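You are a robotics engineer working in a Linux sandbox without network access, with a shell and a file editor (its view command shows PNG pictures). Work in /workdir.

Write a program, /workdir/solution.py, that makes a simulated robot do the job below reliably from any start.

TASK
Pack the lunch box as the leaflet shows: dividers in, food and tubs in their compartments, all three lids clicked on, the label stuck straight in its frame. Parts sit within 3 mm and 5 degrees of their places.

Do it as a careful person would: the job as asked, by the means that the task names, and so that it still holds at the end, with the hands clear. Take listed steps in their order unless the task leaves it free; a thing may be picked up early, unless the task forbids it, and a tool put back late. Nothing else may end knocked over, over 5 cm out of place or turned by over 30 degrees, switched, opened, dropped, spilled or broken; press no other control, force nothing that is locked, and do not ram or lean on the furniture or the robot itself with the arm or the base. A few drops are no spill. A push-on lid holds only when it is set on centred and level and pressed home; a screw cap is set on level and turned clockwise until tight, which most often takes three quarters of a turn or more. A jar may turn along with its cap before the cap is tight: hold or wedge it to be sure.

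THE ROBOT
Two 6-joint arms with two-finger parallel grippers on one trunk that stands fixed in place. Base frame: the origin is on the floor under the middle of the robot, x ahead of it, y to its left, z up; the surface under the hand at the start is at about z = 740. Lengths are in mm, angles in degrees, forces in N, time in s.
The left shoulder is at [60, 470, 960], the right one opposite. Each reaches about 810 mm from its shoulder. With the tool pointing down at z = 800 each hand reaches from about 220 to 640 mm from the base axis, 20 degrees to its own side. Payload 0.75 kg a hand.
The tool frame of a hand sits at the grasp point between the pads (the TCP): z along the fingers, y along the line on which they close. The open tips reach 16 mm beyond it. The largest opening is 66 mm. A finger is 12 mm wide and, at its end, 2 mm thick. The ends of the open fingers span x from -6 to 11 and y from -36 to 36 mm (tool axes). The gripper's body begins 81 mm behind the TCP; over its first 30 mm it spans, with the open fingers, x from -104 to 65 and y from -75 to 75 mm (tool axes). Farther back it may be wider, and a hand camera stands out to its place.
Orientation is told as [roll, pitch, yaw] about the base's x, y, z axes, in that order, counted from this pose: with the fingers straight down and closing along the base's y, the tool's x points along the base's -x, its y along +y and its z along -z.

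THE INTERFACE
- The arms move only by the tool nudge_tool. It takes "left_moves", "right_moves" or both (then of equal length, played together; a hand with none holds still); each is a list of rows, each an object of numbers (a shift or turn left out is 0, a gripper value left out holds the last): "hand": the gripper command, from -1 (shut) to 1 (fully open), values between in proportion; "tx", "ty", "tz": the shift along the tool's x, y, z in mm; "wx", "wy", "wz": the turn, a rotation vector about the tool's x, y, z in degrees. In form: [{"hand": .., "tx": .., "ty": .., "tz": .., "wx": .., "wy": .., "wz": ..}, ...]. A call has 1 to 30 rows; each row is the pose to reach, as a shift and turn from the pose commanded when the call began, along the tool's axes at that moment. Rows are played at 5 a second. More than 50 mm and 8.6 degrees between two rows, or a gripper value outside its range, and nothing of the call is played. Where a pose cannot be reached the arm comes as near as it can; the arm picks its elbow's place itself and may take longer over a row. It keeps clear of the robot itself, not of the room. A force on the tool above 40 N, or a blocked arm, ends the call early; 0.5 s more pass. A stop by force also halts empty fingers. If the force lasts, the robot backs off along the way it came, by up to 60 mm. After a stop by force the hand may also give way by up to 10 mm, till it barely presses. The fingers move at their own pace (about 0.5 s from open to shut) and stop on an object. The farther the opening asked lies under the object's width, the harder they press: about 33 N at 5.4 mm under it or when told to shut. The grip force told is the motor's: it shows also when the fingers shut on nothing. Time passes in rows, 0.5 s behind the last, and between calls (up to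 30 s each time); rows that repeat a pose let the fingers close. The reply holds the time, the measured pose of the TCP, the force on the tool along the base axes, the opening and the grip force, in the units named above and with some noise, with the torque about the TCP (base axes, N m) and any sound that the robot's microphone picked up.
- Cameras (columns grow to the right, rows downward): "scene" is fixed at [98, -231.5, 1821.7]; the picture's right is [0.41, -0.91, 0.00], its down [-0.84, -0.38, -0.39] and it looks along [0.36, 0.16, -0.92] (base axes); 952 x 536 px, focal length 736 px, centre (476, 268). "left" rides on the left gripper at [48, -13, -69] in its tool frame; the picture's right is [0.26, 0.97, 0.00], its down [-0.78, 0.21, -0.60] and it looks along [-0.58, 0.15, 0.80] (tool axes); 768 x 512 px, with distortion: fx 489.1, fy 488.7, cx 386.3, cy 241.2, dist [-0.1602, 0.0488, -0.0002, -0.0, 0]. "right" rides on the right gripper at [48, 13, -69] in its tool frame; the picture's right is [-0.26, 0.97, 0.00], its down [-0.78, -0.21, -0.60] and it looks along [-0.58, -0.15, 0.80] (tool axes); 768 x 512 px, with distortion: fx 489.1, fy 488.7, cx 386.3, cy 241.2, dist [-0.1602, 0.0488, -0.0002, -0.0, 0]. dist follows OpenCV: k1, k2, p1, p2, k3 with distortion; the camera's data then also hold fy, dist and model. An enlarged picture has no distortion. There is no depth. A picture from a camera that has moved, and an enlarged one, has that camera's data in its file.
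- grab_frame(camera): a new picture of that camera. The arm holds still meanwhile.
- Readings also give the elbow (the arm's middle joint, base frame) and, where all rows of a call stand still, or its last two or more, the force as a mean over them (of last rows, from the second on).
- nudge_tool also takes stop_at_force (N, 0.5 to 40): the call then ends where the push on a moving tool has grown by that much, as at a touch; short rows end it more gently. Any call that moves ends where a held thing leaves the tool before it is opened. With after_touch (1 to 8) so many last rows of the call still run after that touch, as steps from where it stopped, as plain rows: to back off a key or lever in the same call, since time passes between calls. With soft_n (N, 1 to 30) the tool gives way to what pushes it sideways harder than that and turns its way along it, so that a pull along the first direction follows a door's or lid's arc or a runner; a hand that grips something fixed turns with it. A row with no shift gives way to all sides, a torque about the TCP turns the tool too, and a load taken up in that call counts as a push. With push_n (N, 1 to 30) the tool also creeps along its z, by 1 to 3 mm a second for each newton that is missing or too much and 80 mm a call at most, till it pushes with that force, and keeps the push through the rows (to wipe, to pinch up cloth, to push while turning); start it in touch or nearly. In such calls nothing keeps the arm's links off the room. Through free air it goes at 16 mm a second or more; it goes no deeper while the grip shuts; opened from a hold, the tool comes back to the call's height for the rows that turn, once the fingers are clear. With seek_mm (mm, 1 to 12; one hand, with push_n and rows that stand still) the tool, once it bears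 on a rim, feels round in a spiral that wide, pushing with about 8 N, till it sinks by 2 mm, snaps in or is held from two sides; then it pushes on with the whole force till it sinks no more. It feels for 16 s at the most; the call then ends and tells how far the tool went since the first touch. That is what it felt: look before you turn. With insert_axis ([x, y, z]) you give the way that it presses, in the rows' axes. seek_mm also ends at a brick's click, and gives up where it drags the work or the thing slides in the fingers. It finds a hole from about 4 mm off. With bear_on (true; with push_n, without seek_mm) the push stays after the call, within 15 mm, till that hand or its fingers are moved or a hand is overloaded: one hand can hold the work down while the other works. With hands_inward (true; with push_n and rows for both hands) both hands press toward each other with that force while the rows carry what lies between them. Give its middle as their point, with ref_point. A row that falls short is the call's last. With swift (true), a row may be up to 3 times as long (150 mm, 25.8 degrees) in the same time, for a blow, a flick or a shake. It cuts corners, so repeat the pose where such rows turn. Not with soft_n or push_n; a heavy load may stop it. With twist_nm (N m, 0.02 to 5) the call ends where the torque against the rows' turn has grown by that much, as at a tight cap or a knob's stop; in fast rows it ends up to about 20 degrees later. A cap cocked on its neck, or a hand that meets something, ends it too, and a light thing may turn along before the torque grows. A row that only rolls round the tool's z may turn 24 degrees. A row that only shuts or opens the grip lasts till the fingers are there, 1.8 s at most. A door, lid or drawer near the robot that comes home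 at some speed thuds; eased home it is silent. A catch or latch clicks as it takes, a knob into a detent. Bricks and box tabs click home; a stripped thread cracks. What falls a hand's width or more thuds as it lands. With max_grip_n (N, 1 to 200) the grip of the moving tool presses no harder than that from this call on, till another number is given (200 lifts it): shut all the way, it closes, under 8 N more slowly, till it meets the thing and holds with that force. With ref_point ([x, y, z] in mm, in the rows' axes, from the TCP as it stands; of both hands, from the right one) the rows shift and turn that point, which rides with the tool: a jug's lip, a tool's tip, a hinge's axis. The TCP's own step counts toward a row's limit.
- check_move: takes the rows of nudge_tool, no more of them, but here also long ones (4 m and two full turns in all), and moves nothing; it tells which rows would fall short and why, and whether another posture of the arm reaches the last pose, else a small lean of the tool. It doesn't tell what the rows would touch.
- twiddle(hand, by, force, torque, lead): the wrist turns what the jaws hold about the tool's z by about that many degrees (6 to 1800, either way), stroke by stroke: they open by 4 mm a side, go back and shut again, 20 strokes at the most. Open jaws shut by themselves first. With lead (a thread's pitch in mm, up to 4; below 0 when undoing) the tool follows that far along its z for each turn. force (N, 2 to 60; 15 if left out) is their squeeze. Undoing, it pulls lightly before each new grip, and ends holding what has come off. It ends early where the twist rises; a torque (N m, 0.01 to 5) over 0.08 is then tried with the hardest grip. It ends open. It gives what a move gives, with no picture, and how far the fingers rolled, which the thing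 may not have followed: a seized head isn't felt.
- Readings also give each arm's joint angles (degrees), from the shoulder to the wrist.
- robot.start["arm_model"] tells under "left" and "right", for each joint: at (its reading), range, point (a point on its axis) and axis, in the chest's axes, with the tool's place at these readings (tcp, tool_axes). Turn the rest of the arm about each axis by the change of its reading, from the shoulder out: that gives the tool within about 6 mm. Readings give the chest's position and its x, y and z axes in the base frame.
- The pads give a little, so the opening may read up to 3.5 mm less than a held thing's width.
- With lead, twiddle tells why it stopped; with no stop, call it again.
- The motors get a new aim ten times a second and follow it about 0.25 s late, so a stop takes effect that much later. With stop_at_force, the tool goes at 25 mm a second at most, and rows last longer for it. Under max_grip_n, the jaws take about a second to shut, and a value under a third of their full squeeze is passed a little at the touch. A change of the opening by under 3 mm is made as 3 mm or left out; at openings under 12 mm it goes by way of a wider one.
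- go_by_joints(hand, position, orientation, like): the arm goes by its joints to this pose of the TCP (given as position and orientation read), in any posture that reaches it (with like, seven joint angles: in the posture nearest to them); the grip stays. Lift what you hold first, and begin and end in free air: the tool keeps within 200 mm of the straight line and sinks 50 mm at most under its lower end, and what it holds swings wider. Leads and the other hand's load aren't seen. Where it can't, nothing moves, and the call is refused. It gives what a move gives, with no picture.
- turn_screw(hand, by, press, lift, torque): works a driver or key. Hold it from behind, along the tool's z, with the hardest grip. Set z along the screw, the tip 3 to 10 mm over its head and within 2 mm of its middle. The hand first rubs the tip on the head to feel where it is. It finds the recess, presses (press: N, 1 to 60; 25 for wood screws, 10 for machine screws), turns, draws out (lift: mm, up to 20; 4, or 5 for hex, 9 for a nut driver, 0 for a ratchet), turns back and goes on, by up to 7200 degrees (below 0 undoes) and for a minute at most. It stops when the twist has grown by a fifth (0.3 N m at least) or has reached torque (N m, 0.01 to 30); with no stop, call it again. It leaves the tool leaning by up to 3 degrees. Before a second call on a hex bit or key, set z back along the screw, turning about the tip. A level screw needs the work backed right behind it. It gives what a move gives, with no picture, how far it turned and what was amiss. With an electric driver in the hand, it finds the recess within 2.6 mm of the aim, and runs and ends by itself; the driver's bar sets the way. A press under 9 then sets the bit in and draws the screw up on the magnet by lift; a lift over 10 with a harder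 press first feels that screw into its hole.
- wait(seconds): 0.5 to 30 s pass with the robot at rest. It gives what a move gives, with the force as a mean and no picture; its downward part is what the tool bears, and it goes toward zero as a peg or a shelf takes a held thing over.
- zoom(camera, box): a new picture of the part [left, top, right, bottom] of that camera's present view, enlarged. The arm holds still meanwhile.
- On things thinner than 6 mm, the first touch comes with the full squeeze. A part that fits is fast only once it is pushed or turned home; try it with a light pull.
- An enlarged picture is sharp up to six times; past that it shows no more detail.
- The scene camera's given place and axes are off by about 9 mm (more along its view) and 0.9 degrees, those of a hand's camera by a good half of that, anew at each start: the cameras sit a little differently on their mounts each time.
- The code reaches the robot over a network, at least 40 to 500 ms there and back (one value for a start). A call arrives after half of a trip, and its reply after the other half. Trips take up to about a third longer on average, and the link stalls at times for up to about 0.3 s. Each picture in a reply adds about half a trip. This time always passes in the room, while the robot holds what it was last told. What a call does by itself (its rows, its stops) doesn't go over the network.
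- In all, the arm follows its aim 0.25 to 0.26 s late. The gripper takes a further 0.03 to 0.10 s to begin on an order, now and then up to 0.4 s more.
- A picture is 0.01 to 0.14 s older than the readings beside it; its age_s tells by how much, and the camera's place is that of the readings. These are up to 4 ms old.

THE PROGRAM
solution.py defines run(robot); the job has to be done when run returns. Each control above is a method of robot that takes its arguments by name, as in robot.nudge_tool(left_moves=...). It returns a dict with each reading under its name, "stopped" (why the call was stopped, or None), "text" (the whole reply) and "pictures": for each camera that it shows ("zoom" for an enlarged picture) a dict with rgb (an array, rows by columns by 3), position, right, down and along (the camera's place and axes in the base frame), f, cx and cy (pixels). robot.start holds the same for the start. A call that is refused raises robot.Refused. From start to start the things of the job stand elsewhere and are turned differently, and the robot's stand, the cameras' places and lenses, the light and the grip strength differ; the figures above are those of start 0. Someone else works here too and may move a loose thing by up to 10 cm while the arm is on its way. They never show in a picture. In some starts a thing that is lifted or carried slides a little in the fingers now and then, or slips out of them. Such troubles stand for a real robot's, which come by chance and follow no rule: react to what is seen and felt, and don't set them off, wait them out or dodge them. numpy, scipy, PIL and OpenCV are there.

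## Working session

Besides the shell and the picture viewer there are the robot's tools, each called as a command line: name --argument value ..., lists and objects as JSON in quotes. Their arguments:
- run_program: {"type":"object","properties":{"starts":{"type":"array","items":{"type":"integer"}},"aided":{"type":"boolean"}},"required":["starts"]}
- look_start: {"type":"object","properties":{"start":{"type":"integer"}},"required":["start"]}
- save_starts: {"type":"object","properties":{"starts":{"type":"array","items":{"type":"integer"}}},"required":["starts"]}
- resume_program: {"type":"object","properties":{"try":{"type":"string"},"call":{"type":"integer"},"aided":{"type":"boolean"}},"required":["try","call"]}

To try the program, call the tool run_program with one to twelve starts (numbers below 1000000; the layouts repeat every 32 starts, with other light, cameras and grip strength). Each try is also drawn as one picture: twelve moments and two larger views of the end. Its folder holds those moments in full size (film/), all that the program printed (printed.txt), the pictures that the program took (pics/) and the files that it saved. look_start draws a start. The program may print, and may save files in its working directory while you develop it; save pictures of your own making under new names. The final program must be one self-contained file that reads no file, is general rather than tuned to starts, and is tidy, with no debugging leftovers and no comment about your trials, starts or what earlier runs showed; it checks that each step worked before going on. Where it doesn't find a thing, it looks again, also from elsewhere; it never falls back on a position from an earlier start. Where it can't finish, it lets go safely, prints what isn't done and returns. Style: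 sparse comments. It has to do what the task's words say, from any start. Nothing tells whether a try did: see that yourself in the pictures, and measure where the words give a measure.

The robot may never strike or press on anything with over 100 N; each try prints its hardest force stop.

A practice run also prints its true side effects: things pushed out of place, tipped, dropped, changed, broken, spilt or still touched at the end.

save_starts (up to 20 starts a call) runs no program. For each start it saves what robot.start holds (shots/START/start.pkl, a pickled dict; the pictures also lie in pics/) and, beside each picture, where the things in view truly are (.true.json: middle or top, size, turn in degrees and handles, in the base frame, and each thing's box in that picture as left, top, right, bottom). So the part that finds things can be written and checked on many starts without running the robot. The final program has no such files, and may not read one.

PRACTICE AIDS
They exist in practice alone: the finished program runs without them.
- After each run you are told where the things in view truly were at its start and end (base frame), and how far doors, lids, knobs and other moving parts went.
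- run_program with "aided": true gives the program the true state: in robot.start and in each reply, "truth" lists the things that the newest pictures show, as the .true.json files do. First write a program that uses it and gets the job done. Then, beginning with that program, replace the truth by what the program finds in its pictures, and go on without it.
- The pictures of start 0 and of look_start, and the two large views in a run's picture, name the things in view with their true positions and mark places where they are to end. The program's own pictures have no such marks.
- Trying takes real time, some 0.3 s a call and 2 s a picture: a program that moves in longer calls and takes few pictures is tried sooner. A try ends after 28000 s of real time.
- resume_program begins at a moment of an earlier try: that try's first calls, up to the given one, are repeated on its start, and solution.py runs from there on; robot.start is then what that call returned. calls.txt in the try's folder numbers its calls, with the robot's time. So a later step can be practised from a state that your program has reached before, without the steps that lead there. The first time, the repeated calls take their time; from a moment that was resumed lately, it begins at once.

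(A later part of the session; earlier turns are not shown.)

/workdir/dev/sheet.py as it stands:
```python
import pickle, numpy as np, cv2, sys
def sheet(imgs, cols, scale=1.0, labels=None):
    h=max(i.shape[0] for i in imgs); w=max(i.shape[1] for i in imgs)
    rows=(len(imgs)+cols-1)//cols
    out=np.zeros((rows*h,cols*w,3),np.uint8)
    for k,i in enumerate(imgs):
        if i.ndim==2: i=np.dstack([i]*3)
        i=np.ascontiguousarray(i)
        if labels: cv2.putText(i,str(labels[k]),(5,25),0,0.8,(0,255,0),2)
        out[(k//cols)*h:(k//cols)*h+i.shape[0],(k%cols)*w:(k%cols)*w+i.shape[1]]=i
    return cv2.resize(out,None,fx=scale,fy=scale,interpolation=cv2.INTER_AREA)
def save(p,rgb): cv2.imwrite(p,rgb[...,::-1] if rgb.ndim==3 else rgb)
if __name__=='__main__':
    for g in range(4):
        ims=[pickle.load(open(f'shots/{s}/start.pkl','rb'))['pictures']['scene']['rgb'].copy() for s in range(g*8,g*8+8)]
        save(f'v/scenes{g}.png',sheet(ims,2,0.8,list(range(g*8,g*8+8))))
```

```bash
cd /workdir && cat dev/ev.sh; dev/ev.sh 090_start328 100 215 | cut -c1-230 | head -170
```

```text
#!/bin/bash
# ev.sh run first last [drop] : the log between two calls without routine lines
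awk -v a=$2 -v b=$3 '{ if (match($0,/^\[[0-9]+\]/)) n=substr($0,2,RLENGTH-2)+0; if (n>=a && n<=b) print }' /workdir/runs/$1/dev.txt | grep -v -E "${4:-sight|traced|lies| way | came }" | cut -c1-${5:-190}
[102]    spot [-0.2  -0.   -0.03]
[106]       lower [-0.86 -1.35 -3.4  -0.34  0.24  0.14] [-3.6 -1.9  2. ]
[110]    grip [ 1.48  0.05  3.51 -0.22 -0.06  0.39] width 1.8 force 32.9
[114]    trim [-0.02 -0.33  0.13 -0.05  0.03 -0.04] 99 110
[114]    pivoted 15.3 drop 5.5 fit 0.48 vis 0.12 [([321.0, -169.0, 833.0], -98.0, 15)]
[114]    slid 1.1 fit 0.92 gain 0.00
[118]       slot -1 [ 1.51 -1.06 -0.42 -0.06 -0.01 -0.11] [-4.2 -6.   1.1]
[119]       drag True [-3.21  1.14  0.  ] -0.64
[119]       centre -1 [ 1.55 -0.87 -0.44 -0.06 -0.01  0.52] [-4.2 -6.   1.1]
[120]       slot -1 [ 2.06  0.68  1.47  0.15 -0.27  0.2 ] [ 3.2  3.7 -1.7]
[121]       drag True [-3.7   1.74  0.  ] -0.53
[123]       centre -1 [ 0.27  0.03  0.59  0.1  -0.25 -0.21] [2.3 2.1 0.7]
[124]       lower [ 1.84  2.8   5.53  0.43 -0.3   0.1 ] [-0.7  0.9 12.5]
[125]    pivoted 15.7 drop 5.0 fit 0.52 vis 0.12 [([326.0, -159.0, 786.0], -100.0, 16)]
[125]       stopped [ 5.77  1.14 25.22] 15.231420286452298
[129]    trim [-0.05 -0.17 -0.12 -0.04  0.01  0.02] 99 108
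[129]    pivoted 17.6 drop 5.6 fit 0.45 vis 0.12 [([325.0, -162.0, 832.0], -99.0, 17)]
[129]    slid 14.7 fit 0.91 gain 0.19
[133]       slot 1 [ 0.63  3.11  2.02  0.52 -0.34 -0.  ] [ 3.3  5.8 -1.3]
[134]       drag True [-11.31  -3.86  -0.  ] -1.49
[135]       slot 1 [ 1.11  1.11  1.45  0.17 -0.15  0.31] [ 3.   3.  -1.4]
[136]       drag True [ 0.16  0.1  -0.  ] 0.04
[137]       slot 1 [ 0.24  1.2   1.37  0.48 -0.03 -0.2 ] [ 3.8  5.1 -2.6]
[138]       drag True [ 0.  0. -0.] 0.00
[139]       slot 1 [-0.53  0.39  0.43  0.28 -0.   -0.21] [ 3.1  4.3 -3. ]
[140]       drag True [ 0.  0. -0.] 0.00
[141]       slot 1 [-0.18  0.41  0.87  0.21 -0.02  0.38] [ 4.2  6.1 -3. ]
[142]       drag True [ 0.01 -0.   -0.  ] 0.00
[142]    mishap the short divider doesn't meet the wall
[145]    trim [-0.08  0.61  0.06  0.1  -0.03  0.03] 97 102
[145]    pivoted 17.7 drop 5.8 fit 0.50 vis 0.13 [([330.0, -132.0, 833.0], -102.0, 17)]
[145]    slid 4.0 fit 0.95 gain 0.04
[152]       slot -1 [ 0.69  1.02  1.09  0.29 -0.23 -0.21] [-3.7 -5.8  4.2]
[153]       drag True [-9.88  0.18  0.  ] -2.65
[155]       centre -1 [ 0.25  1.04 -0.23  0.35 -0.06 -0.27] [0.  0.6 0.2]
[156]       slot -1 [ 0.67  2.41  3.76  0.25 -0.35 -0.19] [3.9 4.3 1.3]
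[157]       drag True [-1.31  0.14  0.  ] -0.26
[161]       centre -1 [-1.53  0.16  0.11  0.11 -0.46  0.36] [3.1 1.9 1.4]
[162]       lower [-0.07  2.7   2.43  0.09 -0.22  0.2 ] [-1.1  0.5  4.8]
[163]       lower [ 0.17  2.32  1.42  0.24 -0.32  0.12] [-0.1  1.2  4.1]
[164]       lower [ 0.27  2.72  8.02  0.69 -0.17  0.03] [-2.9 -2.3 18.1]
[165]    pivoted -15.3 drop 3.8 fit 0.74 vis 0.10 [([329.0, -110.0, 791.0], -104.0, 17)]
[165]       stopped [-9.94 -0.72 27.06] 15.951931501489668
[169]    trim [-0.08 -0.06 -0.02 -0.01  0.02 -0.01] 96 103
[169]    pivoted -20.9 drop 4.0 fit 0.72 vis 0.10 [([328.0, -113.0, 848.0], -105.0, 22)]
[169]    slid 8.0 fit 1.00 gain 0.10
[173]       slot -1 [ 1.16 -0.39  1.11  0.23 -0.28 -0.22] [-3.7 -7.6  5.4]
[174]       drag True [ 0.05 -0.03  0.  ] 0.03
[175]       slot -1 [ 0.98 -1.61  1.64 -0.11 -0.05 -0.31] [-5.5 -8.9  4.9]
[176]       drag True [-0.06  0.    0.  ] 0.00
[177]       slot -1 [ 1.41 -1.62  1.36 -0.17  0.09 -0.31] [-4.2 -9.2  5.5]
[178]       drag True [-0.08  0.    0.  ] -0.00
[179]       slot -1 [ 2.25 -0.22  1.46 -0.01 -0.05 -0.26] [-2.  -6.1  5.1]
[180]       drag True [-0.68  0.01  0.  ] -0.14
[181]       slot -1 [ 1.82 -2.37  1.76 -0.24 -0.06 -0.25] [-3.9 -9.   6.5]
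[182]       drag True [-0.52  0.04  0.  ] -0.12
[182]    mishap the short divider doesn't meet the wall
[185]    trim [ 0.23  0.36  0.04  0.1  -0.05 -0.06] 102 107
[185]    pivoted -9.6 drop 3.2 fit 1.00 vis 0.11 [([331.0, -99.0, 843.0], -105.0, 9)]
[185]    slid 0.0 fit 0.00 gain 0.00
[189]       slot 1 [ 0.28  2.29  1.27  0.48 -0.21 -0.1 ] [ 4.7  7.9 -2.7]
[190]       drag True [ 0.07  0.02 -0.  ] 0.02
[191]       slot 1 [-0.31  0.19 -0.16 -0.1  -0.05 -0.01] [ 5.8  7.9 -1.7]
[192]       drag True [-0.   -0.01 -0.  ] -0.00
[193]       slot 1 [ 0.5   2.28  0.62  0.28 -0.18 -0.05] [ 4.6  7.6 -2.5]
[194]       drag True [-0. -0. -0.] -0.00
[195]       slot 1 [ 0.51  1.87  0.21  0.28 -0.19 -0.07] [ 4.7  7.4 -3.1]
[196]       drag True [-0.01 -0.01 -0.  ] -0.00
[197]       slot 1 [ 0.82  1.38  0.36  0.31 -0.11 -0.2 ] [ 4.9  6.8 -2.4]
[198]       drag True [-0.  0. -0.] 0.00
[198]    mishap the short divider doesn't meet the wall
[201]    trim [ 0.13 -0.22  0.05 -0.06 -0.02  0.08] 102 104
[201]    pivoted -0.1 drop 3.2 fit 1.00 vis 0.11 [([330.0, -102.0, 839.0], -106.0, 1)]
[201]    slid 0.0 fit 0.00 gain 0.00
[205]       slot -1 [ 2.58  0.81  3.25  0.5  -0.39 -0.17] [-5.3 -8.9  5.9]
[206]       drag True [-0.04  0.01  0.  ] 0.01
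[207]       slot -1 [ 2.42 -0.78  4.04  0.13 -0.22 -0.28] [-4.3 -9.3  5.4]
[208]       drag True [-0.04 -0.02  0.  ] 0.01
[209]       slot -1 [ 2.66 -0.24  4.38  0.19 -0.31 -0.3 ] [ -5.1 -10.    5.9]
[210]       drag True [-0.08  0.02  0.  ] -0.01
[211]       slot -1 [ 3.03 -0.2   4.09  0.11 -0.26 -0.22] [-3.6 -8.2  5.9]
[212]       drag True [-0.08 -0.01  0.  ] -0.01
[213]       slot -1 [ 2.78 -0.94  4.51  0.17 -0.36 -0.23] [ -4.7 -10.3   7.3]
[214]       drag True [-0.1   0.02  0.  ] -0.01
[214]    mishap the short divider doesn't meet the wall
FAILED the short divider doesn't go into its place
Traceback (most recent call last):
  File "solution.py", line 2738, in run
    c.pack(contents)
    ~~~~~~^^^^^^^^^^
  File "solution.py", line 2341, in pack
    self.fetch(thing)
    ~~~~~~~~~~^^^^^^^
  File "solution.py", line 2276, in fetch
    if self.move(thing, aside) or aside and not thing.box:
       ~~~~~~~~~^^^^^^^^^^^^^^
  File "solution.py", line 2223, in move
    return self.follow(thing, plan, boxed)
           ~~~~~~~~~~~^^^^^^^^^^^^^^^^^^^^
  File "solution.py", line 2226, in follow
    boxed = self.deliver(thing, plan, self.take(thing, plan), boxed)
  File "solution.py", line 2260, in deliver
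    raise Failed("the %s doesn't go into its place" % kind.name)
<run_path>.Failed: the short divider doesn't go into its place
real 765 s, cpu 83 s, sim 397.2
```

```bash
cd /workdir && cat src/60_cell.py
```

```text
# ---------------------------------------------------------------- seeing and moving

FOOD = (CROQUETTE, RIB, BITE, ROLL)
SMALL = FOOD + (RADISH, SAUCE, TUB_LID, CAPPED_TUB)
# Where to look first: the middle and half size of a part of the table, counted from the box.
ZONES = [((235, 0), (115, 250), (LONG, SHORT)), ((-40, 365), (150, 195), FOOD),
         ((195, 210), (225, 135), (SAUCE, RADISH, TUB_LID)), ((215, 445), (205, 125), (SAUCE, RADISH, TUB_LID)),
         ((85, -295), (200, 120), (LABEL, BIG_LID))]
CARRY = TABLE + 64
BERTH = 34.0
FLOORS = {LONG: 6.0, SHORT: 6.0, CROQUETTE: FLOOR, RIB: FLOOR, BITE: FLOOR, ROLL: FLOOR, LABEL: 75.5}


class Cell:
    """The robot with its calibrated cameras, and what it knows of the things."""

    def __init__(self, robot, things):
        self.robot, self.things = robot, things
        self.right, self.left = self.arms = [Arm(robot, "right"), Arm(robot, "left")]
        self.scene_pose = told_pose(robot.start["pictures"]["scene"])
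        self.scene_white = np.ones(3)
        self.wide = View(robot.start["pictures"]["scene"], self.scene_pose)
        self.home = self.tray = None
        self.box = Thing(LUNCH_BOX)
        self.fixtures, self.leaflet, self.backdrop = [], [], []

    def of_kind(self, *kinds):
        return [thing for thing in self.things if thing.kind in kinds]

    def solids(self, *without):
        solids = self.fixtures + [PLATFORM]
        if self.box.kind is CLOSED_BOX:
            solids += [solid_of(CLOSED_BOX, self.box.pose)]
            solids += [Solid(self.box.pose * Pose([x, 0, CLOSED_BOX.height]), 7, 38, 16) for x in HANDLES]
        elif self.box.pose:
            solids += walls(self.box.pose, *BOX, 3)
        if self.tray:
            solids += walls(self.tray, *TRAY, 5)
        return solids + [solid_of(thing.kind, thing.pose)
                         for thing in self.things if thing.pose and thing not in without]

    def route(self, arm, start, end, points, load=None):
        """A way by the joints that keeps these points of the tool off the back of the table and above the things."""
        def margin(path, points, solids):
            poses = [arm.forward(q) for p, r in zip([start] + path, path) for q in (p, (p + r) / 2)]
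            poses.append(arm.forward(end))
            room = clearance(poses, points, solids, BERTH)
            gone = np.cumsum([0, *np.linalg.norm(np.diff([pose.p for pose in poses], axis=0), axis=1)])
            # The farther it is from either end, the farther the hand may stray.
            needed = np.min([room[k] + 0.15 * (np.abs(gone - gone[k]) - 40).clip(0) for k in (0, -1)], 0)
            return (room + 2 - needed.clip(max=BERTH)).min()

        solids = self.solids(load) + [Solid(standing(0, 0, 0), 2000, 2000, TABLE)]
        if self.box.pose:
            solids.append(solid_of(LUNCH_BOX, self.box.pose))
        back = self.leaflet + self.backdrop
        tuck = least((0, 0.06, 0.12, 0.2, 0.3, 0.45, 0.6), lambda tuck: min(
            (margin(arm.arc(start, end, tuck, 0), points[::4], [solid]) for solid in back), default=0))
        lift = least((0, 1.5, 3, 5, 8, 12, 18, 26),
                     lambda lift: margin(arm.arc(start, end, tuck, lift), points, solids))
        return arm.arc(start, end, tuck, lift)

    def aloft(self, arm, q, points, level):
        """The posture above q in which these points of the tool clear a level, drawn in as far as that takes."""
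        pose = arm.forward(q)
        rise = level - pose(points)[:, 2].min()
        if rise < 3:
            return q
        inward = unit((arm.shoulder - pose.p) * [1, 1, 0])
        for back in range(0, 200, 3):
            high = arm.joints(pose.up(rise).shifted(inward * back), q, 2, 1)
            if high is not None:
                return high
        raise Failed("the %s hand can't rise" % arm.side)

    def upright(self, arm, start, via, end):
        """A straight way between two postures, by way of a third if that lies off it."""
        a, b, c = (arm.forward(q) for q in (start, via, end))
        if norm(np.cross(b.p - a.p, unit(c.p - a.p))) < 1:
            return arm.line(c, 95, start)
        return arm.line(b, 95, start) + arm.line(c, 95, via)

    def travel(self, arm, goal, load=None, held=None, gap=None, level=CARRY):
        """Rises, goes by the joints and comes down on a pose or posture; held is the load's pose in tool axes."""
        end = arm.joints(goal, None, 1, 1) if isinstance(goal, Pose) else goal
        if end is None:
            raise OutOfReach(arm)
        points = hand_points(round(max(arm.gap, arm.width, gap or 0)))
        if load:
            points = np.vstack([points, held(surface(load.kind))])
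        (clear, first), (ready, last) = ((self.aloft(arm, q, points, CARRY), self.aloft(arm, q, points, level))
                                         for q in (arm.q, end))
        rise, way = self.upright(arm, arm.q, clear, first), self.route(arm, first, last, points, load)
        done = True
        # Rows are relative, so a long way ends well off its aim unless it is gone in legs, each from new readings.
        for _ in range(4 * (goal is not end)):
            leg = [q for q in way if arm.apart(q, last) > 110 and arm.apart(q, first) < 500]
            if len(leg) < 5 or not done:
                break
            done = arm.track(rise + self.route(arm, first, leg[-1], points, load), gap)
            dbg("      way", arm.forward(leg[-1]).to(arm.pose))
            rise, first, way = [], arm.q, self.route(arm, arm.q, last, points, load)
        descent = self.upright(arm, last, ready, end) if last is not end else []
        if not (done and arm.track(rise + way + descent, gap)) or arm.apart(arm.q, end) > 30:
            raise Mishap("the %s hand was stopped on its way" % arm.side)
        dbg("      came", arm.forward(end).to(arm.pose)) if goal is not end else 0

    def box_area(self):
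        return (self.box.pose.p, 105 + 35 * np.abs(self.box.pose.R[:2, 0])) if self.box.pose else BOX_AREA

    def park(self, arm, *area):
        """Takes an arm to a near rest in which it leaves an area, or else the box, in the scene camera's sight."""
        arm.offset, points = arm.calibrated, spread(*(area or self.box_area()))
        posture = min(RESTS, key=lambda q: self.covering(arm, q, points)
                      + np.abs(q - arm.q)[:2] @ [1e-4, 3e-4] + 0.02 * (q[1] > 0))
        for _ in range(3):
            if np.abs(arm.q - posture).max() < 4:
                return
            try:
                self.travel(arm, posture, level=CARRY + 15)
            except Mishap as mishap:
                mishap.report()

    def masked(self, view, own=None):
        for arm in self.arms:
            for part in arm_parts(arm, arm.q)[:4 if arm is own else None]:
                view.hide(part, 5 if own else 4 * view.pixels_per_mm(part[0]))
        if not own:
            dark = np.uint8(view.rgb.max(2) < 0.62 * view.brightness)
            dark = cv2.morphologyEx(dark, cv2.MORPH_CLOSE, np.ones((11, 11)))
            view.hidden &= cv2.dilate(dark, np.ones((7, 7))) > 0
        return view

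    def covering(self, arm, q, points):
        """The share of these points that the arm would hide from the scene camera."""
        view = copy.copy(self.wide)
        view.pose, view.hidden = self.scene_pose, np.zeros(view.grey.shape, bool)
        for part in arm_parts(arm, q):
            view.hide(part, 2)
        return 1 - view.shows(points).mean()

    def scene(self, centre=None, half=None):
        """The scene camera's view, enlarged round a place if one is given; arms at rest make way for that."""
        if centre is not None:
            for arm in self.arms:
                if np.abs(RESTS - arm.q).max(1).min() < 4:
                    self.park(arm, centre, half)
            uv = np.clip(self.wide.project(spread(centre, half), self.scene_pose), 0, self.wide.size)
            if np.ptp(uv, axis=0).min() > 20:
                reply = self.robot.zoom(camera="scene", box=[int(v) for v in np.r_[uv.min(0), uv.max(0)]])
                view = View(reply["pictures"]["zoom"], self.scene_pose, self.scene_white)
                return self.masked(view)
        self.wide = View(self.robot.grab_frame(camera="scene")["pictures"]["scene"], self.scene_pose, self.scene_white)
        return self.masked(self.wide)

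    def glance(self, arm):
        picture = arm.picture()
        return self.masked(View(picture, arm.pose * arm.mount, arm.white), arm)

    def trimmed_glance(self, arm, *covers):
        """A glance, after which the arm's offsets suit its posture by what it sees of the rim and the dividers."""
        view = self.glance(arm)
        blocked, start = view.hidden.copy(), view.pose
        for points in covers:
            view.hide(points, 10)
        red, grey = (cv2.GaussianBlur(image, (0, 0), 1.0) for image in
                     (vividness(view.rgb, 1, view.brightness) / 0.3, view.grey / (0.08 * view.brightness)))
        marks = [(grey, rim_outline(self.box.pose, start.p))]
        for thing in self.things:
            if thing.slotted:
                edges = silhouette(thing.kind.hull, thing.pose.inv()(start.p), 3.0)
                marks.append((red, placed(thing.pose, edges[:, edges[0, :, 2] > 30])))
            elif thing.box:
                view.hide(thing.pose(thing.kind.hull), 8)
        parts = [(view, image, 0.25,
                  lambda y, outline=outline: placed(start * (arm.forward(arm.q + y) * arm.mount).inv(), outline))
                 for image, outline in marks]
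        sigma = np.array([0.12, 0.1, 0.12, 0.25, 0.25, 0.25])
        x, _, hits, in_sight = fit_edges(parts, sigma, (20, 10, 5, 3), slack=2.0)
        dbg("   trim", arm.pose.to(arm.forward(arm.q + x)), hits, in_sight)
        if hits > max(25, 0.25 * in_sight) and norm(x / sigma) < 7:
            arm.offset = arm.offset + x
        view.pose, view.hidden = arm.pose * arm.mount, blocked
        return view

    def scene_on_box(self, box):
        """Where the scene camera is if the box stands as given, or None."""
        close, fits = rim_ridges(self.scene(box.p, 160), box), []
        rim = placed(box, LUNCH_BOX.outline(box, close.pose.p))
        for guess in best_shifts(close, rim, 48, 3.0, range(-60, 61, 15)):
            close.pose = guess
            fits.append(fit_camera(close, close.grey, rim, 0.01, (12, 6, 3, 2, 2), [9, 9, 16, 0.5, 0.5, 0.7]))
        pose, _, hits, in_sight = max(fits, key=lambda fit: fit[2] - 5 * (fit is not fits[0]))
        dbg("   scene", self.scene_pose.to(pose), hits, in_sight)
        return pose if hits > 0.8 * max(in_sight, 200) else None

    def calibrate(self):
        for shift, part in ((0, 1), (0, 0.6), (-130, 0.6), (130, 0.6), (0, 1)):
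            for arm in self.arms:
                self.park(arm, BOX_AREA[0] + [0, shift, 0], part * BOX_AREA[1])
            box = find_box(self.scene())
            before = box and self.scene_on_box(box)
            if not before:
                continue
            self.scene_white = table_tint(self.wide, box)
            # The camera's place is told better than its aim.
            offset = (self.scene_pose.p - before.p) * [1, 1, 0]
            box, before = box.shifted(offset), before.shifted(offset)
            self.scene_pose = before
            self.box.put(box)
            self.home = box.p
            self.furnish()
            calibration, agreed = Calibration(self.arms, box), True
            for arm in self.arms:
                agreed = calibration.run(arm, self.route) and agreed
                self.park(arm)
            dbg("calibration", calibration.x, np.linalg.norm(calibration.errors(calibration.x), axis=1), calibration.apply(calibration.x), [a.play for a in self.arms])
            after = self.scene_on_box(box)
            rim = box(RIM[0])
            if agreed and after and np.abs((before.inv()(rim) - after.inv()(rim))[:, :2]).max() < 1.5:
                self.box.put(calibration.box)
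                self.home = calibration.box.p
                self.scene_pose = calibration.box * box.inv() * after
                return
        raise Failed("the cameras couldn't be calibrated on the box")

    def taken(self, kind, pose, by):
        """Whether another thing is known to stand there."""
        others = [thing for thing in self.things
                  if thing.pose and thing is not by and not thing.slotted and abs(thing.pose.p[2] - pose.p[2]) < 15]
        return any(Solid(thing.pose, *thing.kind.half, 100, thing.kind.corner).distance(pose.p + 20 * UP)
                   < max(10, kind.half[1] / 3) for thing in others)

    def sight(self, view, thing, candidates):
        """The first of a search's candidates that is free and fits the thing's outline, or None."""
        for score, pose in candidates[:8]:
            pose = score > 0.22 and not self.taken(thing.look, pose, thing) and thing.look.traced(view, pose)
            if pose:
                return pose
        return None

    def resight(self, view, thing, reach, turn):
        """Corrects the pose of a thing that stands about where it did. Returns whether it is seen."""
        candidates = search(view, thing.look, thing.pose.p, reach, thing.pose.p[2], thing.pose.yaw, turn, True)
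        pose = self.sight(view, thing, candidates)
        if pose:
            thing.put(Pose(pose.p, thing.pose.R) if thing.kind.round or not turn else pose, thing.box)
        return bool(pose)

    def resight_box(self, view, reach, turn, enough=0.78):
        """The same for the box, which is known by thin bright lines and more likely than not stands where it did."""
        kind, before = self.box.kind, self.box.pose
        view = rim_ridges(view, before) if kind is LUNCH_BOX else view.ridges(5, before.p)
        guesses = [before] + [pose for _, pose in search(view, kind, before.p, reach, TABLE, before.yaw, turn)[:3]]
        fits = [fit_pose(kind, guess, [view], reach=2.5) for guess in guesses]
        pose, fitting, visible = max(fits, key=lambda fit: fit[1] * (fit[2] > 0.2)
                                     - norm(fit[0].p - before.p) / (20 * reach))
        dbg("      sight box", pose.p, "%.1f score 1 fit %.2f vis %.2f" % (pose.yaw, fitting, visible), truth_of("cream"))
        if fitting > 0.78 and visible > 0.2:
            self.box.put(standing(*pose.p[:2], TABLE, pose.yaw))
        return fitting > enough and visible > 0.2

    def box_view(self):
        return self.scene(*self.box_area())

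    def track_box(self):
        """A close view of the box; finds it anew if it has been moved."""
        for attempt in range(4):
            view = self.box_view()
            if self.resight_box(view, 12, 4):
                return view
            for arm in self.arms * (attempt == 1):
                self.park(arm)
            self.resight_box(self.scene(self.box.pose.p, 260), 130, 50)
        raise Failed("the box isn't to be found")

    @property
    def overhead(self):
        return looks_down(self.scene_pose.p, self.home)

    def from_above(self, x=0.0):
        """A hand camera's view into the box from above this place along it, or None."""
        for _ in range(2):
            view = self.overlook(self.box.pose([x, 0, 0]), 395, self.box.pose.yaw)
            seen = view and sight_rim(view, self.box.pose, 24, 1.5)
            dbg("   above", view and seen and view.pose.to(seen[0]))
            if seen:
                view.pose = seen[0]
                return view
        return None

    def inside_view(self):
        """Tracks the box and returns a view into it from above."""
        view = self.track_box()
        return not self.overhead and self.from_above() or view

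    def floor_at(self, p):
        for pose, half in ((self.box.pose, BOX), (self.tray, TRAY)):
            if pose and (np.abs(pose.inv()(p))[:2] < half[:2]).all():
                return TABLE + FLOOR
        return TABLE

    def seek(self, view, thing, centre, half):
        """Looks for a lost thing in a view. Returns whether it is found."""
        kind, yaw = thing.kind, thing.last.yaw if thing.last else -90
        floor = TABLE + FLOORS.get(kind, 0.0) * (kind in (LONG, SHORT, LABEL))
        if kind is BIG_LID and norm(centre[:2] - self.box.pose.p[:2]) < 130:
            floor = TABLE + BOX[2] - 2.5
        pose = self.sight(view, thing, search(view, kind, centre, half, floor, yaw))
        if not pose:
            return False
        sight = pose(UP * kind.level) - view.pose.p
        pose = pose.shifted(sight * (max(floor, self.floor_at(pose.p)) - floor) / sight[2])
        inside = (np.abs(self.box.pose.inv()(pose.p))[:2] < BOX[:2]).all()
        thing.put(pose, self.box if inside else None)
        return True

    def overlook(self, centre, distance=320, yaw=None):
        """A hand camera's view of a place from above, or None. What lies along yaw shows between the fingers."""
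        target, points = np.r_[centre[:2], TABLE], hand_points(OPENING)
        arms = sorted(self.arms, key=lambda arm: norm(arm.shoulder - target))
        for lean, arm in itertools.product((0, 8, 16, 28, 42), arms):
            outward = bearing(target - arm.shoulder)
            R = rz(outward + (wrap(yaw - outward, 180) if yaw is not None else 0)) @ ry(-lean) @ rz(-90) @ DOWNWARD
            tool = Pose(target, R) * Pose([-arm.mount.p[1], 0, -distance]) * arm.mount.inv()
            if reach_cost(arm, tool, 0) and clearance([tool], points, self.solids() + self.leaflet)[0] > 25:
                try:
                    self.travel(arm, tool, gap=OPENING)
                    return self.glance(arm)
                except Mishap:
                    return None
                finally:
                    self.park(arm)
        return None

    def lookouts(self, thing):
        """Views of where a thing was last seen, where its kind is laid out and farther round, each with its area."""
        areas = [(thing.last.p[:2], np.array([130, 130]))] if thing.last else []
        areas += [(self.home[:2] + shift, np.add(half, 60)) for shift, half, kinds in ZONES if thing.kind in kinds]
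        by_scene = ((self.scene(centre, half + thing.kind.half[0]), centre, half) for centre, half in areas)
        by_hand = ((self.overlook(centre + half * corner), centre + half * corner, 0.7 * half)
                   for centre, half in areas for corner in [(0, 0), *itertools.product((-0.45, 0.45), repeat=2)])
        farther = ((self.scene(centre, 150), centre, 115) for shift in itertools.product((0, -220, 220), repeat=2)
                   if thing.last and any(shift) for centre in [thing.last.p[:2] + shift])
        return itertools.chain(*(by_scene, by_hand)[::1 if self.overhead else -1], farther)

    def find(self, thing):
        for arm in self.arms:
            self.park(arm)
        if not any(view and self.seek(view, thing, centre, half) for view, centre, half in self.lookouts(thing)):
            raise Failed("the %s isn't to be found" % thing.kind.name)
        if thing.box and thing.kind in FOOD and elbow_room(thing.kind, [thing.pose], self.solids(thing))[0] < -3.5:
            self.measure_height(thing)

    def measure_height(self, thing):
        """A fallen thing may have come to lie on others; views from two more sides show how high."""
        views = [view for view in (self.inside_view(), self.from_above(-80), self.from_above(80)) if view]
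        sight = thing.pose(UP * thing.kind.level) - views[0].pose.p
        fits = [fit_pose(thing.look, thing.pose.shifted(sight * (FLOOR + rise - thing.seat.p[2]) / sight[2]), views,
                         [3, 3, 8, 0.01, 0.01, 8], 3.0) for rise in (0, 12, 24, 36)]
        dbg("   heights", [(self.box.pose.inv()(fit[0](UP * thing.kind.height / 2)).round(1).tolist(), round(fit[1], 2)) for fit in fits], [(self.box.pose.inv()(t[0]).round(1), t[2]) for t in truth_of("", thing.pose.p + 25 * UP)])
        pose = max(fits, key=lambda fit: fit[1])[0]
        thing.put(pose.up(max(0, TABLE + FLOOR - pose.p[2])), self.box)

    def find_lost(self):
        for thing in self.things:
            if not thing.pose:
                self.find(thing)

    def update(self, thing):
        """Makes sure of where a loose thing and its neighbours stand; if it is lost, they may have gone with it."""
        last = thing.pose or thing.last
        centre, yaw = last.p, None if thing.kind.round else last.yaw
        view = not self.overhead and self.overlook(centre, 320, yaw) or self.scene(centre, 130)
        for other in self.things:
            if other.pose and not other.box and norm((other.pose.p - centre)[:2]) < 110:
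                if other.shown(view) > 0.9 and not self.resight(view, other, 6 if self.overhead else 14, 4):
                    other.lose()
        self.find_lost()

    def survey(self):
        for shift, half, kinds in ZONES:
            centre, half = self.home[:2] + shift, np.array(half, float)
            view = self.scene(centre, half + 25)
            for kind in kinds:
                missing = [thing for thing in self.of_kind(kind) if not thing.pose]
                candidates = missing and search(view, kind, centre, half, TABLE + FLOORS.get(kind, 0.0), -90,
                                                30 if isinstance(kind, Divider) else 90)
                for thing in missing:
                    thing.put(self.sight(view, thing, candidates))
        self.furnish()
        self.find_lost()
        self.furnish()

    def furnish(self):
        """Places the tray, the rack and the dispenser by the things that they hold, and the leaflet behind the rack."""
        food = [thing.pose.p[:2] for thing in self.of_kind(*FOOD) if thing.pose]
        if len(food) > 4:
            centre, size, angle = cv2.minAreaRect(np.float32(food))
            self.tray = standing(*centre, TABLE, angle + 90 * (size[0] < size[1]))
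        dividers = [thing.pose for thing in self.of_kind(LONG, SHORT) if thing.pose]
        dividers = dividers or [standing(*self.home[:2] + ZONES[0][0], TABLE, -90)]
        middle, back = np.mean([pose.p for pose in dividers], 0), max(pose.p[0] for pose in dividers) + 60
        self.fixtures = [Solid(standing(*middle[:2], TABLE, dividers[0].yaw), 72, 50, 17)]
        self.leaflet = [Solid(Pose([back, middle[1], TABLE], ry(15)) * Pose([50, 0, 0]), 50, 270, 320)]
        self.backdrop = [Solid(Pose([back - 15, 0, TABLE], ry(15)) * Pose([500, 0, 0]), 500, 2000, 900)]
        label = self.of_kind(LABEL)[0]
        if label.pose:
            if label.pose.R[0, 1] < 0:
                label.put(label.pose * Pose(R=rz(180)))
            self.fixtures.append(Solid(label.pose * Pose([0, 53, TABLE - label.pose.p[2]]), 59, 55, 75))


def least(options, margin):
    """The first option that leaves a margin, or else the one that comes nearest to it."""
    margins = []
    for option in options:
        margins.append(margin(option))
        if margins[-1] >= 0:
            return option
    return options[np.argmax(margins - 0.5 * np.arange(len(options)))]


def spread(centre, half):
    """Points all over a rectangle of the table, on it and as high as the box."""
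    return block(*(np.linspace(-h, h, 13) for h in np.broadcast_to(half, 2)), (0, 60)) + np.r_[centre[:2], TABLE]


def surface(kind):
    """Points on a thing's surface."""
    if len(kind.hull) > 8:
        return kind.hull[::2]
    return block(*(np.linspace(-h, h, int(h / 8) + 2) for h in kind.half), (0, kind.height))
```

```bash
cd /workdir && cat dev/see.py dev/lib.py; ls runs/090_start328/pics | sed -n 1,200p | tr '\n' ' '; sed -n 110,116p runs/090_start328/calls.txt | cut -c1-200
```

```text
exec(open('/workdir/dev/lib.py').read())
# see.py run scale cols call...
V=views(sys.argv[1]); calls=[int(a) for a in sys.argv[4:]] or list(V)
print(list(V))
save('v/a.png',sheet([overlay(V[k]) for k in calls],int(sys.argv[3]),float(sys.argv[2]),calls))
import sys, glob, pickle, os, json
sys.path.insert(0,'/workdir/dev')
exec(''.join(open(f).read() for f in sorted(glob.glob('/workdir/src/*.py'))), globals())
from sheet import sheet, save
np.set_printoptions(precision=2, suppress=True, linewidth=200)
def start(s): return pickle.load(open(f'/workdir/shots/{s}/start.pkl','rb'))
def truth(s):
    seen={}
    for c in ('scene','left','right'):
        for t in json.load(open(f'/workdir/shots/{s}/pics/000_{c}.true.json'))['things']: seen[(t['name'],tuple(t['centre']))]=t
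    return list(seen.values())
def rundir(n):
    return sorted(glob.glob(f'/workdir/runs/{int(n):03d}_*'))[0] if str(n).isdigit() else sorted(glob.glob(f'/workdir/runs/{n}*'))[0]
def load(n):
    d=rundir(n); f=open(d+'/log.pkl','rb'); L=[]
    while True:
        try: L.append(pickle.load(f))
        except EOFError: break
    files=sorted(glob.glob(d+'/pics/*.png'),key=lambda s:int(os.path.basename(s).split('_')[0])); by={}
    for x in files: by.setdefault(x.split('_')[-1][:-4],[]).append(x)
    for name,kw,r in L:
        for c,p in r['pictures'].items(): p['file']=by[c].pop(0)
    return L
def rgb(p):
    p=dict(p); p['rgb']=cv2.imread(p['file'])[...,::-1].copy(); return p
class Done(BaseException): pass
class Replay:
    class Refused(Exception): pass
    def __init__(s,n):
        s.L=load(n); s.n=0; s.start=s.get(0)
    def get(s,i):
        r=dict(s.L[i][2]); r['pictures']={c:rgb(p) for c,p in r['pictures'].items()}; return r
    def __getattr__(s,name):
        def call(**kw):
            s.n+=1
            if s.n>=len(s.L) or s.L[s.n][0]!=name: raise Done(f'diverged at {s.n} {name}')
            return s.get(s.n)
        return call
class Still:
    def __init__(s,st): s.start=st
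def draw(view,P,col=(0,255,0),im=None,r=1):
    im=np.clip(view.rgb,0,255).astype(np.uint8) if im is None else im
    for u in view.project(np.reshape(P,(-1,3))):
        if np.abs(u).max()<5000: cv2.circle(im,tuple(np.round(u*16).astype(int).tolist()),int(16*r),col,-1,cv2.LINE_AA,4)
    return im

def true_scene(s):
    st=start(s); p=st['pictures']['scene']; v=View(p,told_pose(p))
    ts=[t for t in json.load(open(f'/workdir/shots/{s}/pics/000_scene.true.json'))['things'] if 'box' in t and max(t['size'])<75]
    X=np.array([t['centre'] for t in ts]); uv=np.array([[(t['box'][0]+t['box'][2])/2,(t['box'][1]+t['box'][3])/2] for t in ts])
    x=solve(lambda y:(v.project(X,v.pose.nudged(y))-uv).ravel()/0.6,np.zeros(6),[9,9,12,1,1,1],scale=2.0,rounds=8)[0]
    return v.pose.nudged(x)

def dbg(*a): print(*a)
def checkpoint(s): pass
def truth_of(*a): return ''
def pic(n,call):
    f=glob.glob(rundir(n)+'/pics/%03d_*.png'%call)[0]; p=json.load(open(f[:-3]+'json')) if os.path.exists(f[:-3]+'json') else {}
    return f
def views(n):
    L=load(n); f=open(rundir(n)+'/views.pkl','rb'); out={}; src=open(rundir(n)+'/solution.py').read()
    first=int(src.split('\n_CALL=')[1].split()[0]) if '\n_CALL=' in src else 0
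    class Lazy(dict):
        def __getitem__(s,k):
            c,p,R,h,w=dict.__getitem__(s,k); r=L[c-first][2]; v=View(rgb(list(r['pictures'].values())[0]),Pose(p,R),w)
            v.hidden=np.unpackbits(h)[:v.hidden.size].reshape(v.hidden.shape).astype(bool); v.truth=r.get('truth'); v.name=list(r['pictures'])[0]+str(L[c-first][1].get('camera')); return v
    out=Lazy()
    while True:
        try: e=pickle.load(f); out[e[0]]=e
        except EOFError: return out
def state(n,call,robot=None):
    class U(pickle.Unpickler):
        def persistent_load(s,i): return robot if i in('robot','reply') else globals()[i[2:]] if i[0]=='g' else np.zeros(eval(i[2:]),np.uint8)
    return U(open(rundir(n)+'/cp_%d.pkl'%call,'rb')).load()
def overlay(v,items=(),dim=True):
    im=np.clip(v.rgb,0,255).astype(np.uint8)
    if dim: im[cv2.morphologyEx(v.hidden.view(np.uint8),cv2.MORPH_GRADIENT,np.ones((2,2)))>0]=(0,120,255)
    for k,P in items: draw(v,P(k.outline(P,v.pose.p)[0]),im=im,r=0.8)
    return im
def edgeview(v,k,P,mm=3,crop=None,scale=1):
    """outline (green) and found edges (red)"""
    sc=v.pixels_per_mm(P.p); img=cv2.GaussianBlur(k.image(v.rgb,v.brightness),(0,0),max(0.5,0.2*k.rough*sc))
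    o=placed(P,k.outline(P,v.pose.p)); ok,uv,nrm,vis=v.edges(img,o,max(2,round(mm*sc)),0.3/max(1,0.25*k.rough*sc))
    pu=v.project(o[0]); lo=np.maximum(pu.min(0)-20,0).astype(int); hi=np.minimum(pu.max(0)+20,v.size).astype(int)
    im=overlay(v)[lo[1]:hi[1],lo[0]:hi[0]]; scale=crop/max(im.shape[:2]) if crop else scale
    im=cv2.resize(im,None,fx=scale,fy=scale,interpolation=cv2.INTER_CUBIC)
    for pts,col in ((pu,(0,255,0)),(uv[ok],(0,0,255))):
        for u in pts: cv2.circle(im,tuple(np.round(((u-lo+0.5)*scale-0.5)*16).astype(int).tolist()),20,col,-1,cv2.LINE_AA,4)
    return im
def before(n,call):
    cps=sorted(int(f.split('_')[-1][:-4]) for f in glob.glob(rundir(n)+'/cp_*.pkl')); return max(c for c in cps if c<=call)
000_left.json 000_left.png 000_right.json 000_right.png 000_scene.json 000_scene.png 004_scene.json 004_scene.png 005_zoom.json 005_zoom.png 013_right.json 013_right.png 017_right.json 017_right.png 021_right.json 021_right.png 024_right.json 024_right.png 029_right.json 029_right.png 032_right.json 032_right.png 036_right.json 036_right.png 048_left.json 048_left.png 052_left.json 052_left.png 055_left.json 055_left.png 059_left.json 059_left.png 062_left.json 062_left.png 066_left.json 066_left.png 069_left.json 069_left.png 073_zoom.json 073_zoom.png 074_zoom.json 074_zoom.png 075_zoom.json 075_zoom.png 077_zoom.json 077_zoom.png 078_zoom.json 078_zoom.png 080_zoom.json 080_zoom.png 081_zoom.json 081_zoom.png 085_right.json 085_right.png 097_zoom.json 097_zoom.png 098_right.json 098_right.png 104_zoom.json 104_zoom.png 106_zoom.json 106_zoom.png 120_zoom.json 120_zoom.png 121_zoom.json 121_zoom.png 125_right.json 125_right.png 137_zoom.json 137_zoom.png 138_right.json 138_right.png 143_zoom.json 143_zoom.png 145_zoom.json 145_zoom.png 150_right.json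 150_right.png 153_zoom.json 153_zoom.png 154_right.json 154_right.png 160_zoom.json 160_zoom.png 162_zoom.json 162_zoom.png 164_zoom.json 164_zoom.png 166_zoom.json 166_zoom.png 168_zoom.json 168_zoom.png 171_zoom.json 171_zoom.png 172_right.json 172_right.png 180_zoom.json 180_zoom.png 184_zoom.json 184_zoom.png 193_right.json 193_right.png 197_zoom.json 197_zoom.png 198_right.json 198_right.png 203_zoom.json 203_zoom.png 205_zoom.json 205_zoom.png 207_zoom.json 207_zoom.png 209_zoom.json 209_zoom.png 211_zoom.json 211_zoom.png 214_zoom.json 214_zoom.png 215_right.json 215_right.png 220_zoom.json 220_zoom.png 222_zoom.json 222_zoom.png 224_zoom.json 224_zoom.png 226_zoom.json 226_zoom.png 228_zoom.json 228_zoom.png 230_zoom.json 230_zoom.png 231_right.json 231_right.png 237_zoom.json 237_zoom.png 239_zoom.json 239_zoom.png 241_zoom.json 241_zoom.png 243_zoom.json 243_zoom.png 245_zoom.json 245_zoom.png 110 248.4 s nudge_tool
111 253.2 s nudge_tool
112 255.9 s nudge_tool
113 256.1 s zoom
114 256.7 s grab_frame
115 258.8 s nudge_tool
116 259.7 s nudge_tool
```

```bash
cd /workdir && grep -h "pivoted" runs/0[7-9]*/dev.txt | awk '{print}' | sed -E 's/\[[0-9]+\] +//' | python3 -c "
import sys,re
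rows=[]
for l in sys.stdin:
    m=re.match(r'pivoted (\S+) drop (\S+) fit (\S+) vis (\S+) \[\(\[.*\], \S+, (\d+)\)',l)
    if m: rows.append([float(x) for x in m.groups()])
import numpy as np
r=np.array(rows); print(len(r))
sel=(r[:,2]<0.8)|(r[:,4]>3)|(abs(r[:,0])>2.5)
print(r[sel])
print(np.percentile(r[:,2],[0,1,5,25,50]),np.percentile(r[:,3],[0,1,5,25,50,100]))
"
```

```text
173
[[ -3.8    1.3    0.95   0.19   4.  ]
 [  0.2    0.5    0.65   0.1    1.  ]
 [  0.5   -0.8    0.6    0.06   1.  ]
 [ -0.1   -1.     0.6    0.08   1.  ]
 [  9.5   -1.7    0.86   0.08   9.  ]
 [ 10.    -1.3    0.53   0.09  10.  ]
 [ -0.5    0.5    0.78   0.06   1.  ]
 [ -0.1   -1.3    0.78   0.06   0.  ]
 [ -0.7   -0.3    0.67   0.1    1.  ]
 [  0.1   -0.7    0.77   0.05   0.  ]
 [  0.1   -1.3    0.78   0.53   1.  ]
 [ -0.1   -1.1    0.76   0.54   1.  ]
 [  0.3   -0.6    0.61   0.1    1.  ]
 [  0.1   -0.8    0.76   0.1    1.  ]
 [ -0.2   -2.9    0.68   0.08   1.  ]
 [  0.5    0.5    0.77   0.05   0.  ]
 [ -0.8   -0.3    0.45   0.13   1.  ]
 [ -0.1   -0.2    0.79   0.29   0.  ]
 [ -1.1   -0.8    0.79   0.14   1.  ]
 [  2.4   -0.     0.61   0.1    2.  ]
 [  2.8    0.2    0.59   0.1    2.  ]
 [ -3.4    2.9    1.     0.09   5.  ]
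 [ 15.3    5.5    0.48   0.12  15.  ]
 [ 15.7    5.     0.52   0.12  16.  ]
 [ 17.6    5.6    0.45   0.12  17.  ]
 [ 17.7    5.8    0.5    0.13  17.  ]
 [-15.3    3.8    0.74   0.1   17.  ]
 [-20.9    4.     0.72   0.1   22.  ]
 [ -9.6    3.2    1.     0.11   9.  ]
 [ -0.4   -0.9    0.75   0.11   0.  ]
 [ -2.7   -1.5    0.68   0.07   0.  ]
 [ 22.5   10.3    0.28   0.16  23.  ]
 [  0.     0.     0.     0.13  17.  ]
 [ 17.4    9.9    0.48   0.15  18.  ]
 [ 17.6    9.8    0.52   0.15  18.  ]
 [  0.5    0.2    0.35   0.1    0.  ]
 [ -2.9    0.7    0.79   0.11   3.  ]
 [  0.2   -0.2    0.44   0.09   1.  ]]
[0.     0.3304 0.512  0.83   0.95  ] [0.05   0.0572 0.06   0.08   0.09   0.54  ]
```

```bash
cd /workdir && grep -l "pivoted 22.5" runs/*/dev.txt; dev/ev.sh 090_start334 150 240 | cut -c1-160 | grep -v "slot\|drag" | head -50; python3 dev/see.py 090_start328 0.8 2 102 114 125 129 169 185
```

```text
runs/090_start334/dev.txt
[152]    mishap the box has moved
[155]    trim [ 1.02  0.37 -0.62  0.1  -0.14 -0.22] 122 137
[155]    pivoted 22.5 drop 10.3 fit 0.28 vis 0.16 [([350.0, -165.0, 826.0], -82.0, 23)]
[155]    slid 0.0 fit 0.00 gain 0.00
[161]       centre -1 [ 0.15  0.22  1.28  0.03  0.05 -0.57] [-4.6 -3.6  4.9]
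[172]       centre -1 [ 1.28  3.35  4.79  0.74 -0.24 -0.35] [ 1.5  1.8 15.3]
[173]       lower [ 1.45  5.57 10.61  0.76 -0.69  0.37] [-3.  -2.4 19. ]
[174]    pivoted 0.0 drop 0.0 fit 0.00 vis 0.13 [([356.0, -150.0, 787.0], -79.0, 17)]
[174]       stopped [-5.6   3.3  40.73] 1.0383528244004046
[178]    trim [-0.42  0.52  0.24  0.03  0.01  0.12] 121 133
[178]    pivoted 17.4 drop 9.9 fit 0.48 vis 0.15 [([351.0, -143.0, 827.0], -79.0, 18)]
[178]    slid 0.0 fit 0.00 gain 0.00
[191]    mishap the short divider doesn't meet the wall
[194]    trim [ 0.14  0.09 -0.06  0.   -0.03  0.02] 125 136
[194]    pivoted 17.6 drop 9.8 fit 0.52 vis 0.15 [([352.0, -142.0, 828.0], -79.0, 18)]
[194]    slid -3.6 fit 0.87 gain 0.10
[204]       centre 1 [ 0.07  0.24 -1.33 -0.04  0.47  0.06] [ 5.3  2.1 -3.3]
[207]       centre 1 [-0.73 -0.09 -0.02  0.02  0.09  0.13] [-0.2  0.7 -4.8]
[208]       lower [ 0.49 -0.22  0.19 -0.03  0.24  0.15] [-4.  -1.6  2.8]
[209]       lower [ 0.44  0.48  0.63  0.28 -0.19 -0.12] [ 1.5 -0.4  2.5]
[210]       lower [-0.27 -0.07 -0.78 -0.04 -0.09  0.2 ] [-3.9 -2.6  2.5]
[211]       lower [-0.27  0.18 -0.57 -0.05  0.06  0.12] [-3.3 -2.7  2.4]
[212]       lower [-0.18  0.03  0.15 -0.11 -0.12  0.1 ] [-2.5 -1.9  2.2]
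[214]    release [ 1.39 -5.99 -0.25  0.24 -0.29 -0.96] [-0.1 -0.4 -0.3]
== checkpoint 218 t 401.2
[220] croquette left relay cost 1.1 lean 0 [314.   8. 740.] [ 26.07  26.98 113.63  -0.64  39.08 -67.07] [61.1  49.21 70.33 -0.72 60.3  57.75]
[223]    spot [-2.32  1.09  0.  ]
[225]       lower [ 1.58 -0.51  0.43 -0.17 -0.15  0.04] [ 1.4 -0.1  2.5]
[228]    grip [ 0.38  0.08 -1.37 -0.05  0.14 -0.16] width 43.0 force 4.1
[231]       lower [-0.34 -0.05 -0.92  0.09  0.   -0.5 ] [-0.4  0.1  3.9]
[232]    release [-0.34  0.55  0.58  0.19 -0.   -0.49] [-2.5  2.5 -0.8]
== checkpoint 234 t 444.9
[235] croquette right boxed cost 8.5 lean 0 [ 227.94 -122.49  744.  ] [  62.28   51.05   65.49   -0.14   63.37 -117.94] [  64.57   26.6   113.12   -0.31   40.21
[239]    spot [0.65 0.48 0.  ]
[3, 4, 57, 58, 59, 60, 61, 63, 64, 67, 77, 78, 83, 85, 98, 99, 102, 113, 114, 119, 121, 125, 128, 129, 134, 136, 138, 140, 142, 144, 145, 153, 157, 165, 168, 169, 174, 176, 178, 180, 182, 184, 185, 190, 192, 194, 196, 198, 200, 201, 206, 208, 210, 212, 214]
```

View /workdir/v/a.png

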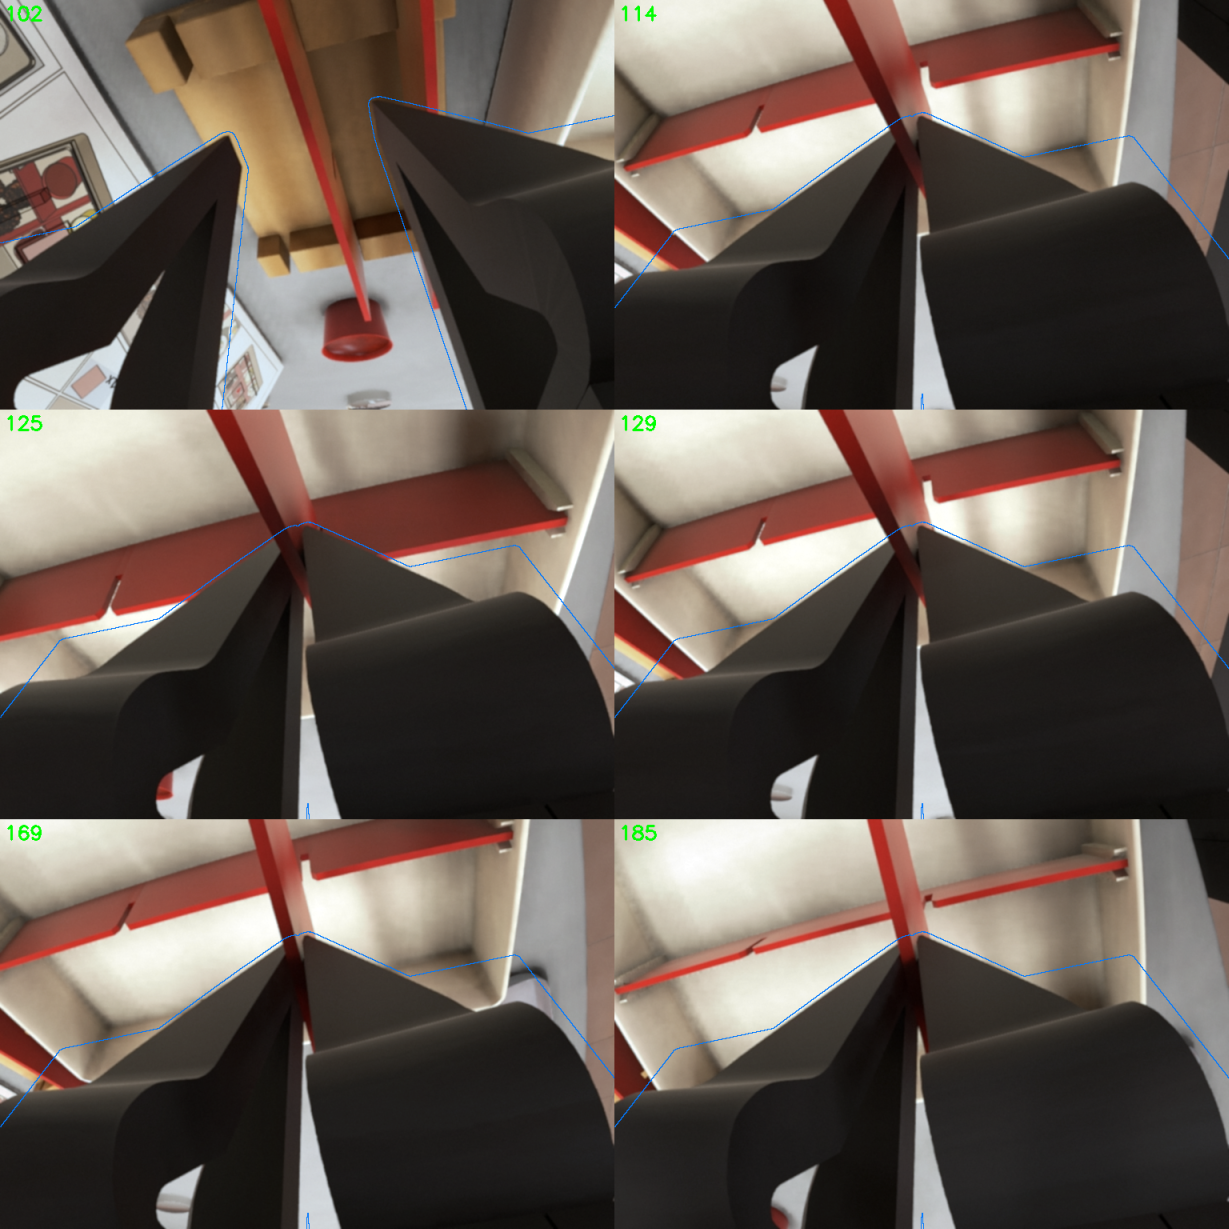

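```bash
cd /workdir && python3 dev/see.py 090_start334 0.8 2 155 174 178 194 >/dev/null; cp v/a.png v/b.png; python3 dev/see.py 090_start328 0.62 2 113 128 168 184 >/dev/null; dev/ev.sh 090_start334 135 156 "sight|traced|lies" | cut -c1-170
```

```text
[135]       came [-1.82 -2.38 -7.32 -0.4   0.98  0.03]
[136]    spot [0.04 0.   0.1 ]
[140]       lower [ 1.28 -0.59 -0.82 -0.06 -0.05 -0.04] [-6.  -2.9  2.4]
[142]    grip [ 0.88 -0.7  -0.71 -0.17  0.04  0.09] width 1.8 force 33.1
[143]       came [ 2.89 -1.36  3.44 -0.13 -0.88 -0.22]
[147]    mishap the box has moved
[148]       came [-0.7   0.86  1.1  -0.11 -0.41  0.37]
[152]    mishap the box has moved
[153]       came [-0.15 -0.01  1.3  -0.06 -0.31  0.02]
[155]    trim [ 1.02  0.37 -0.62  0.1  -0.14 -0.22] 122 137
[155]    pivoted 22.5 drop 10.3 fit 0.28 vis 0.16 [([350.0, -165.0, 826.0], -82.0, 23)]
[155]    slid 0.0 fit 0.00 gain 0.00
```

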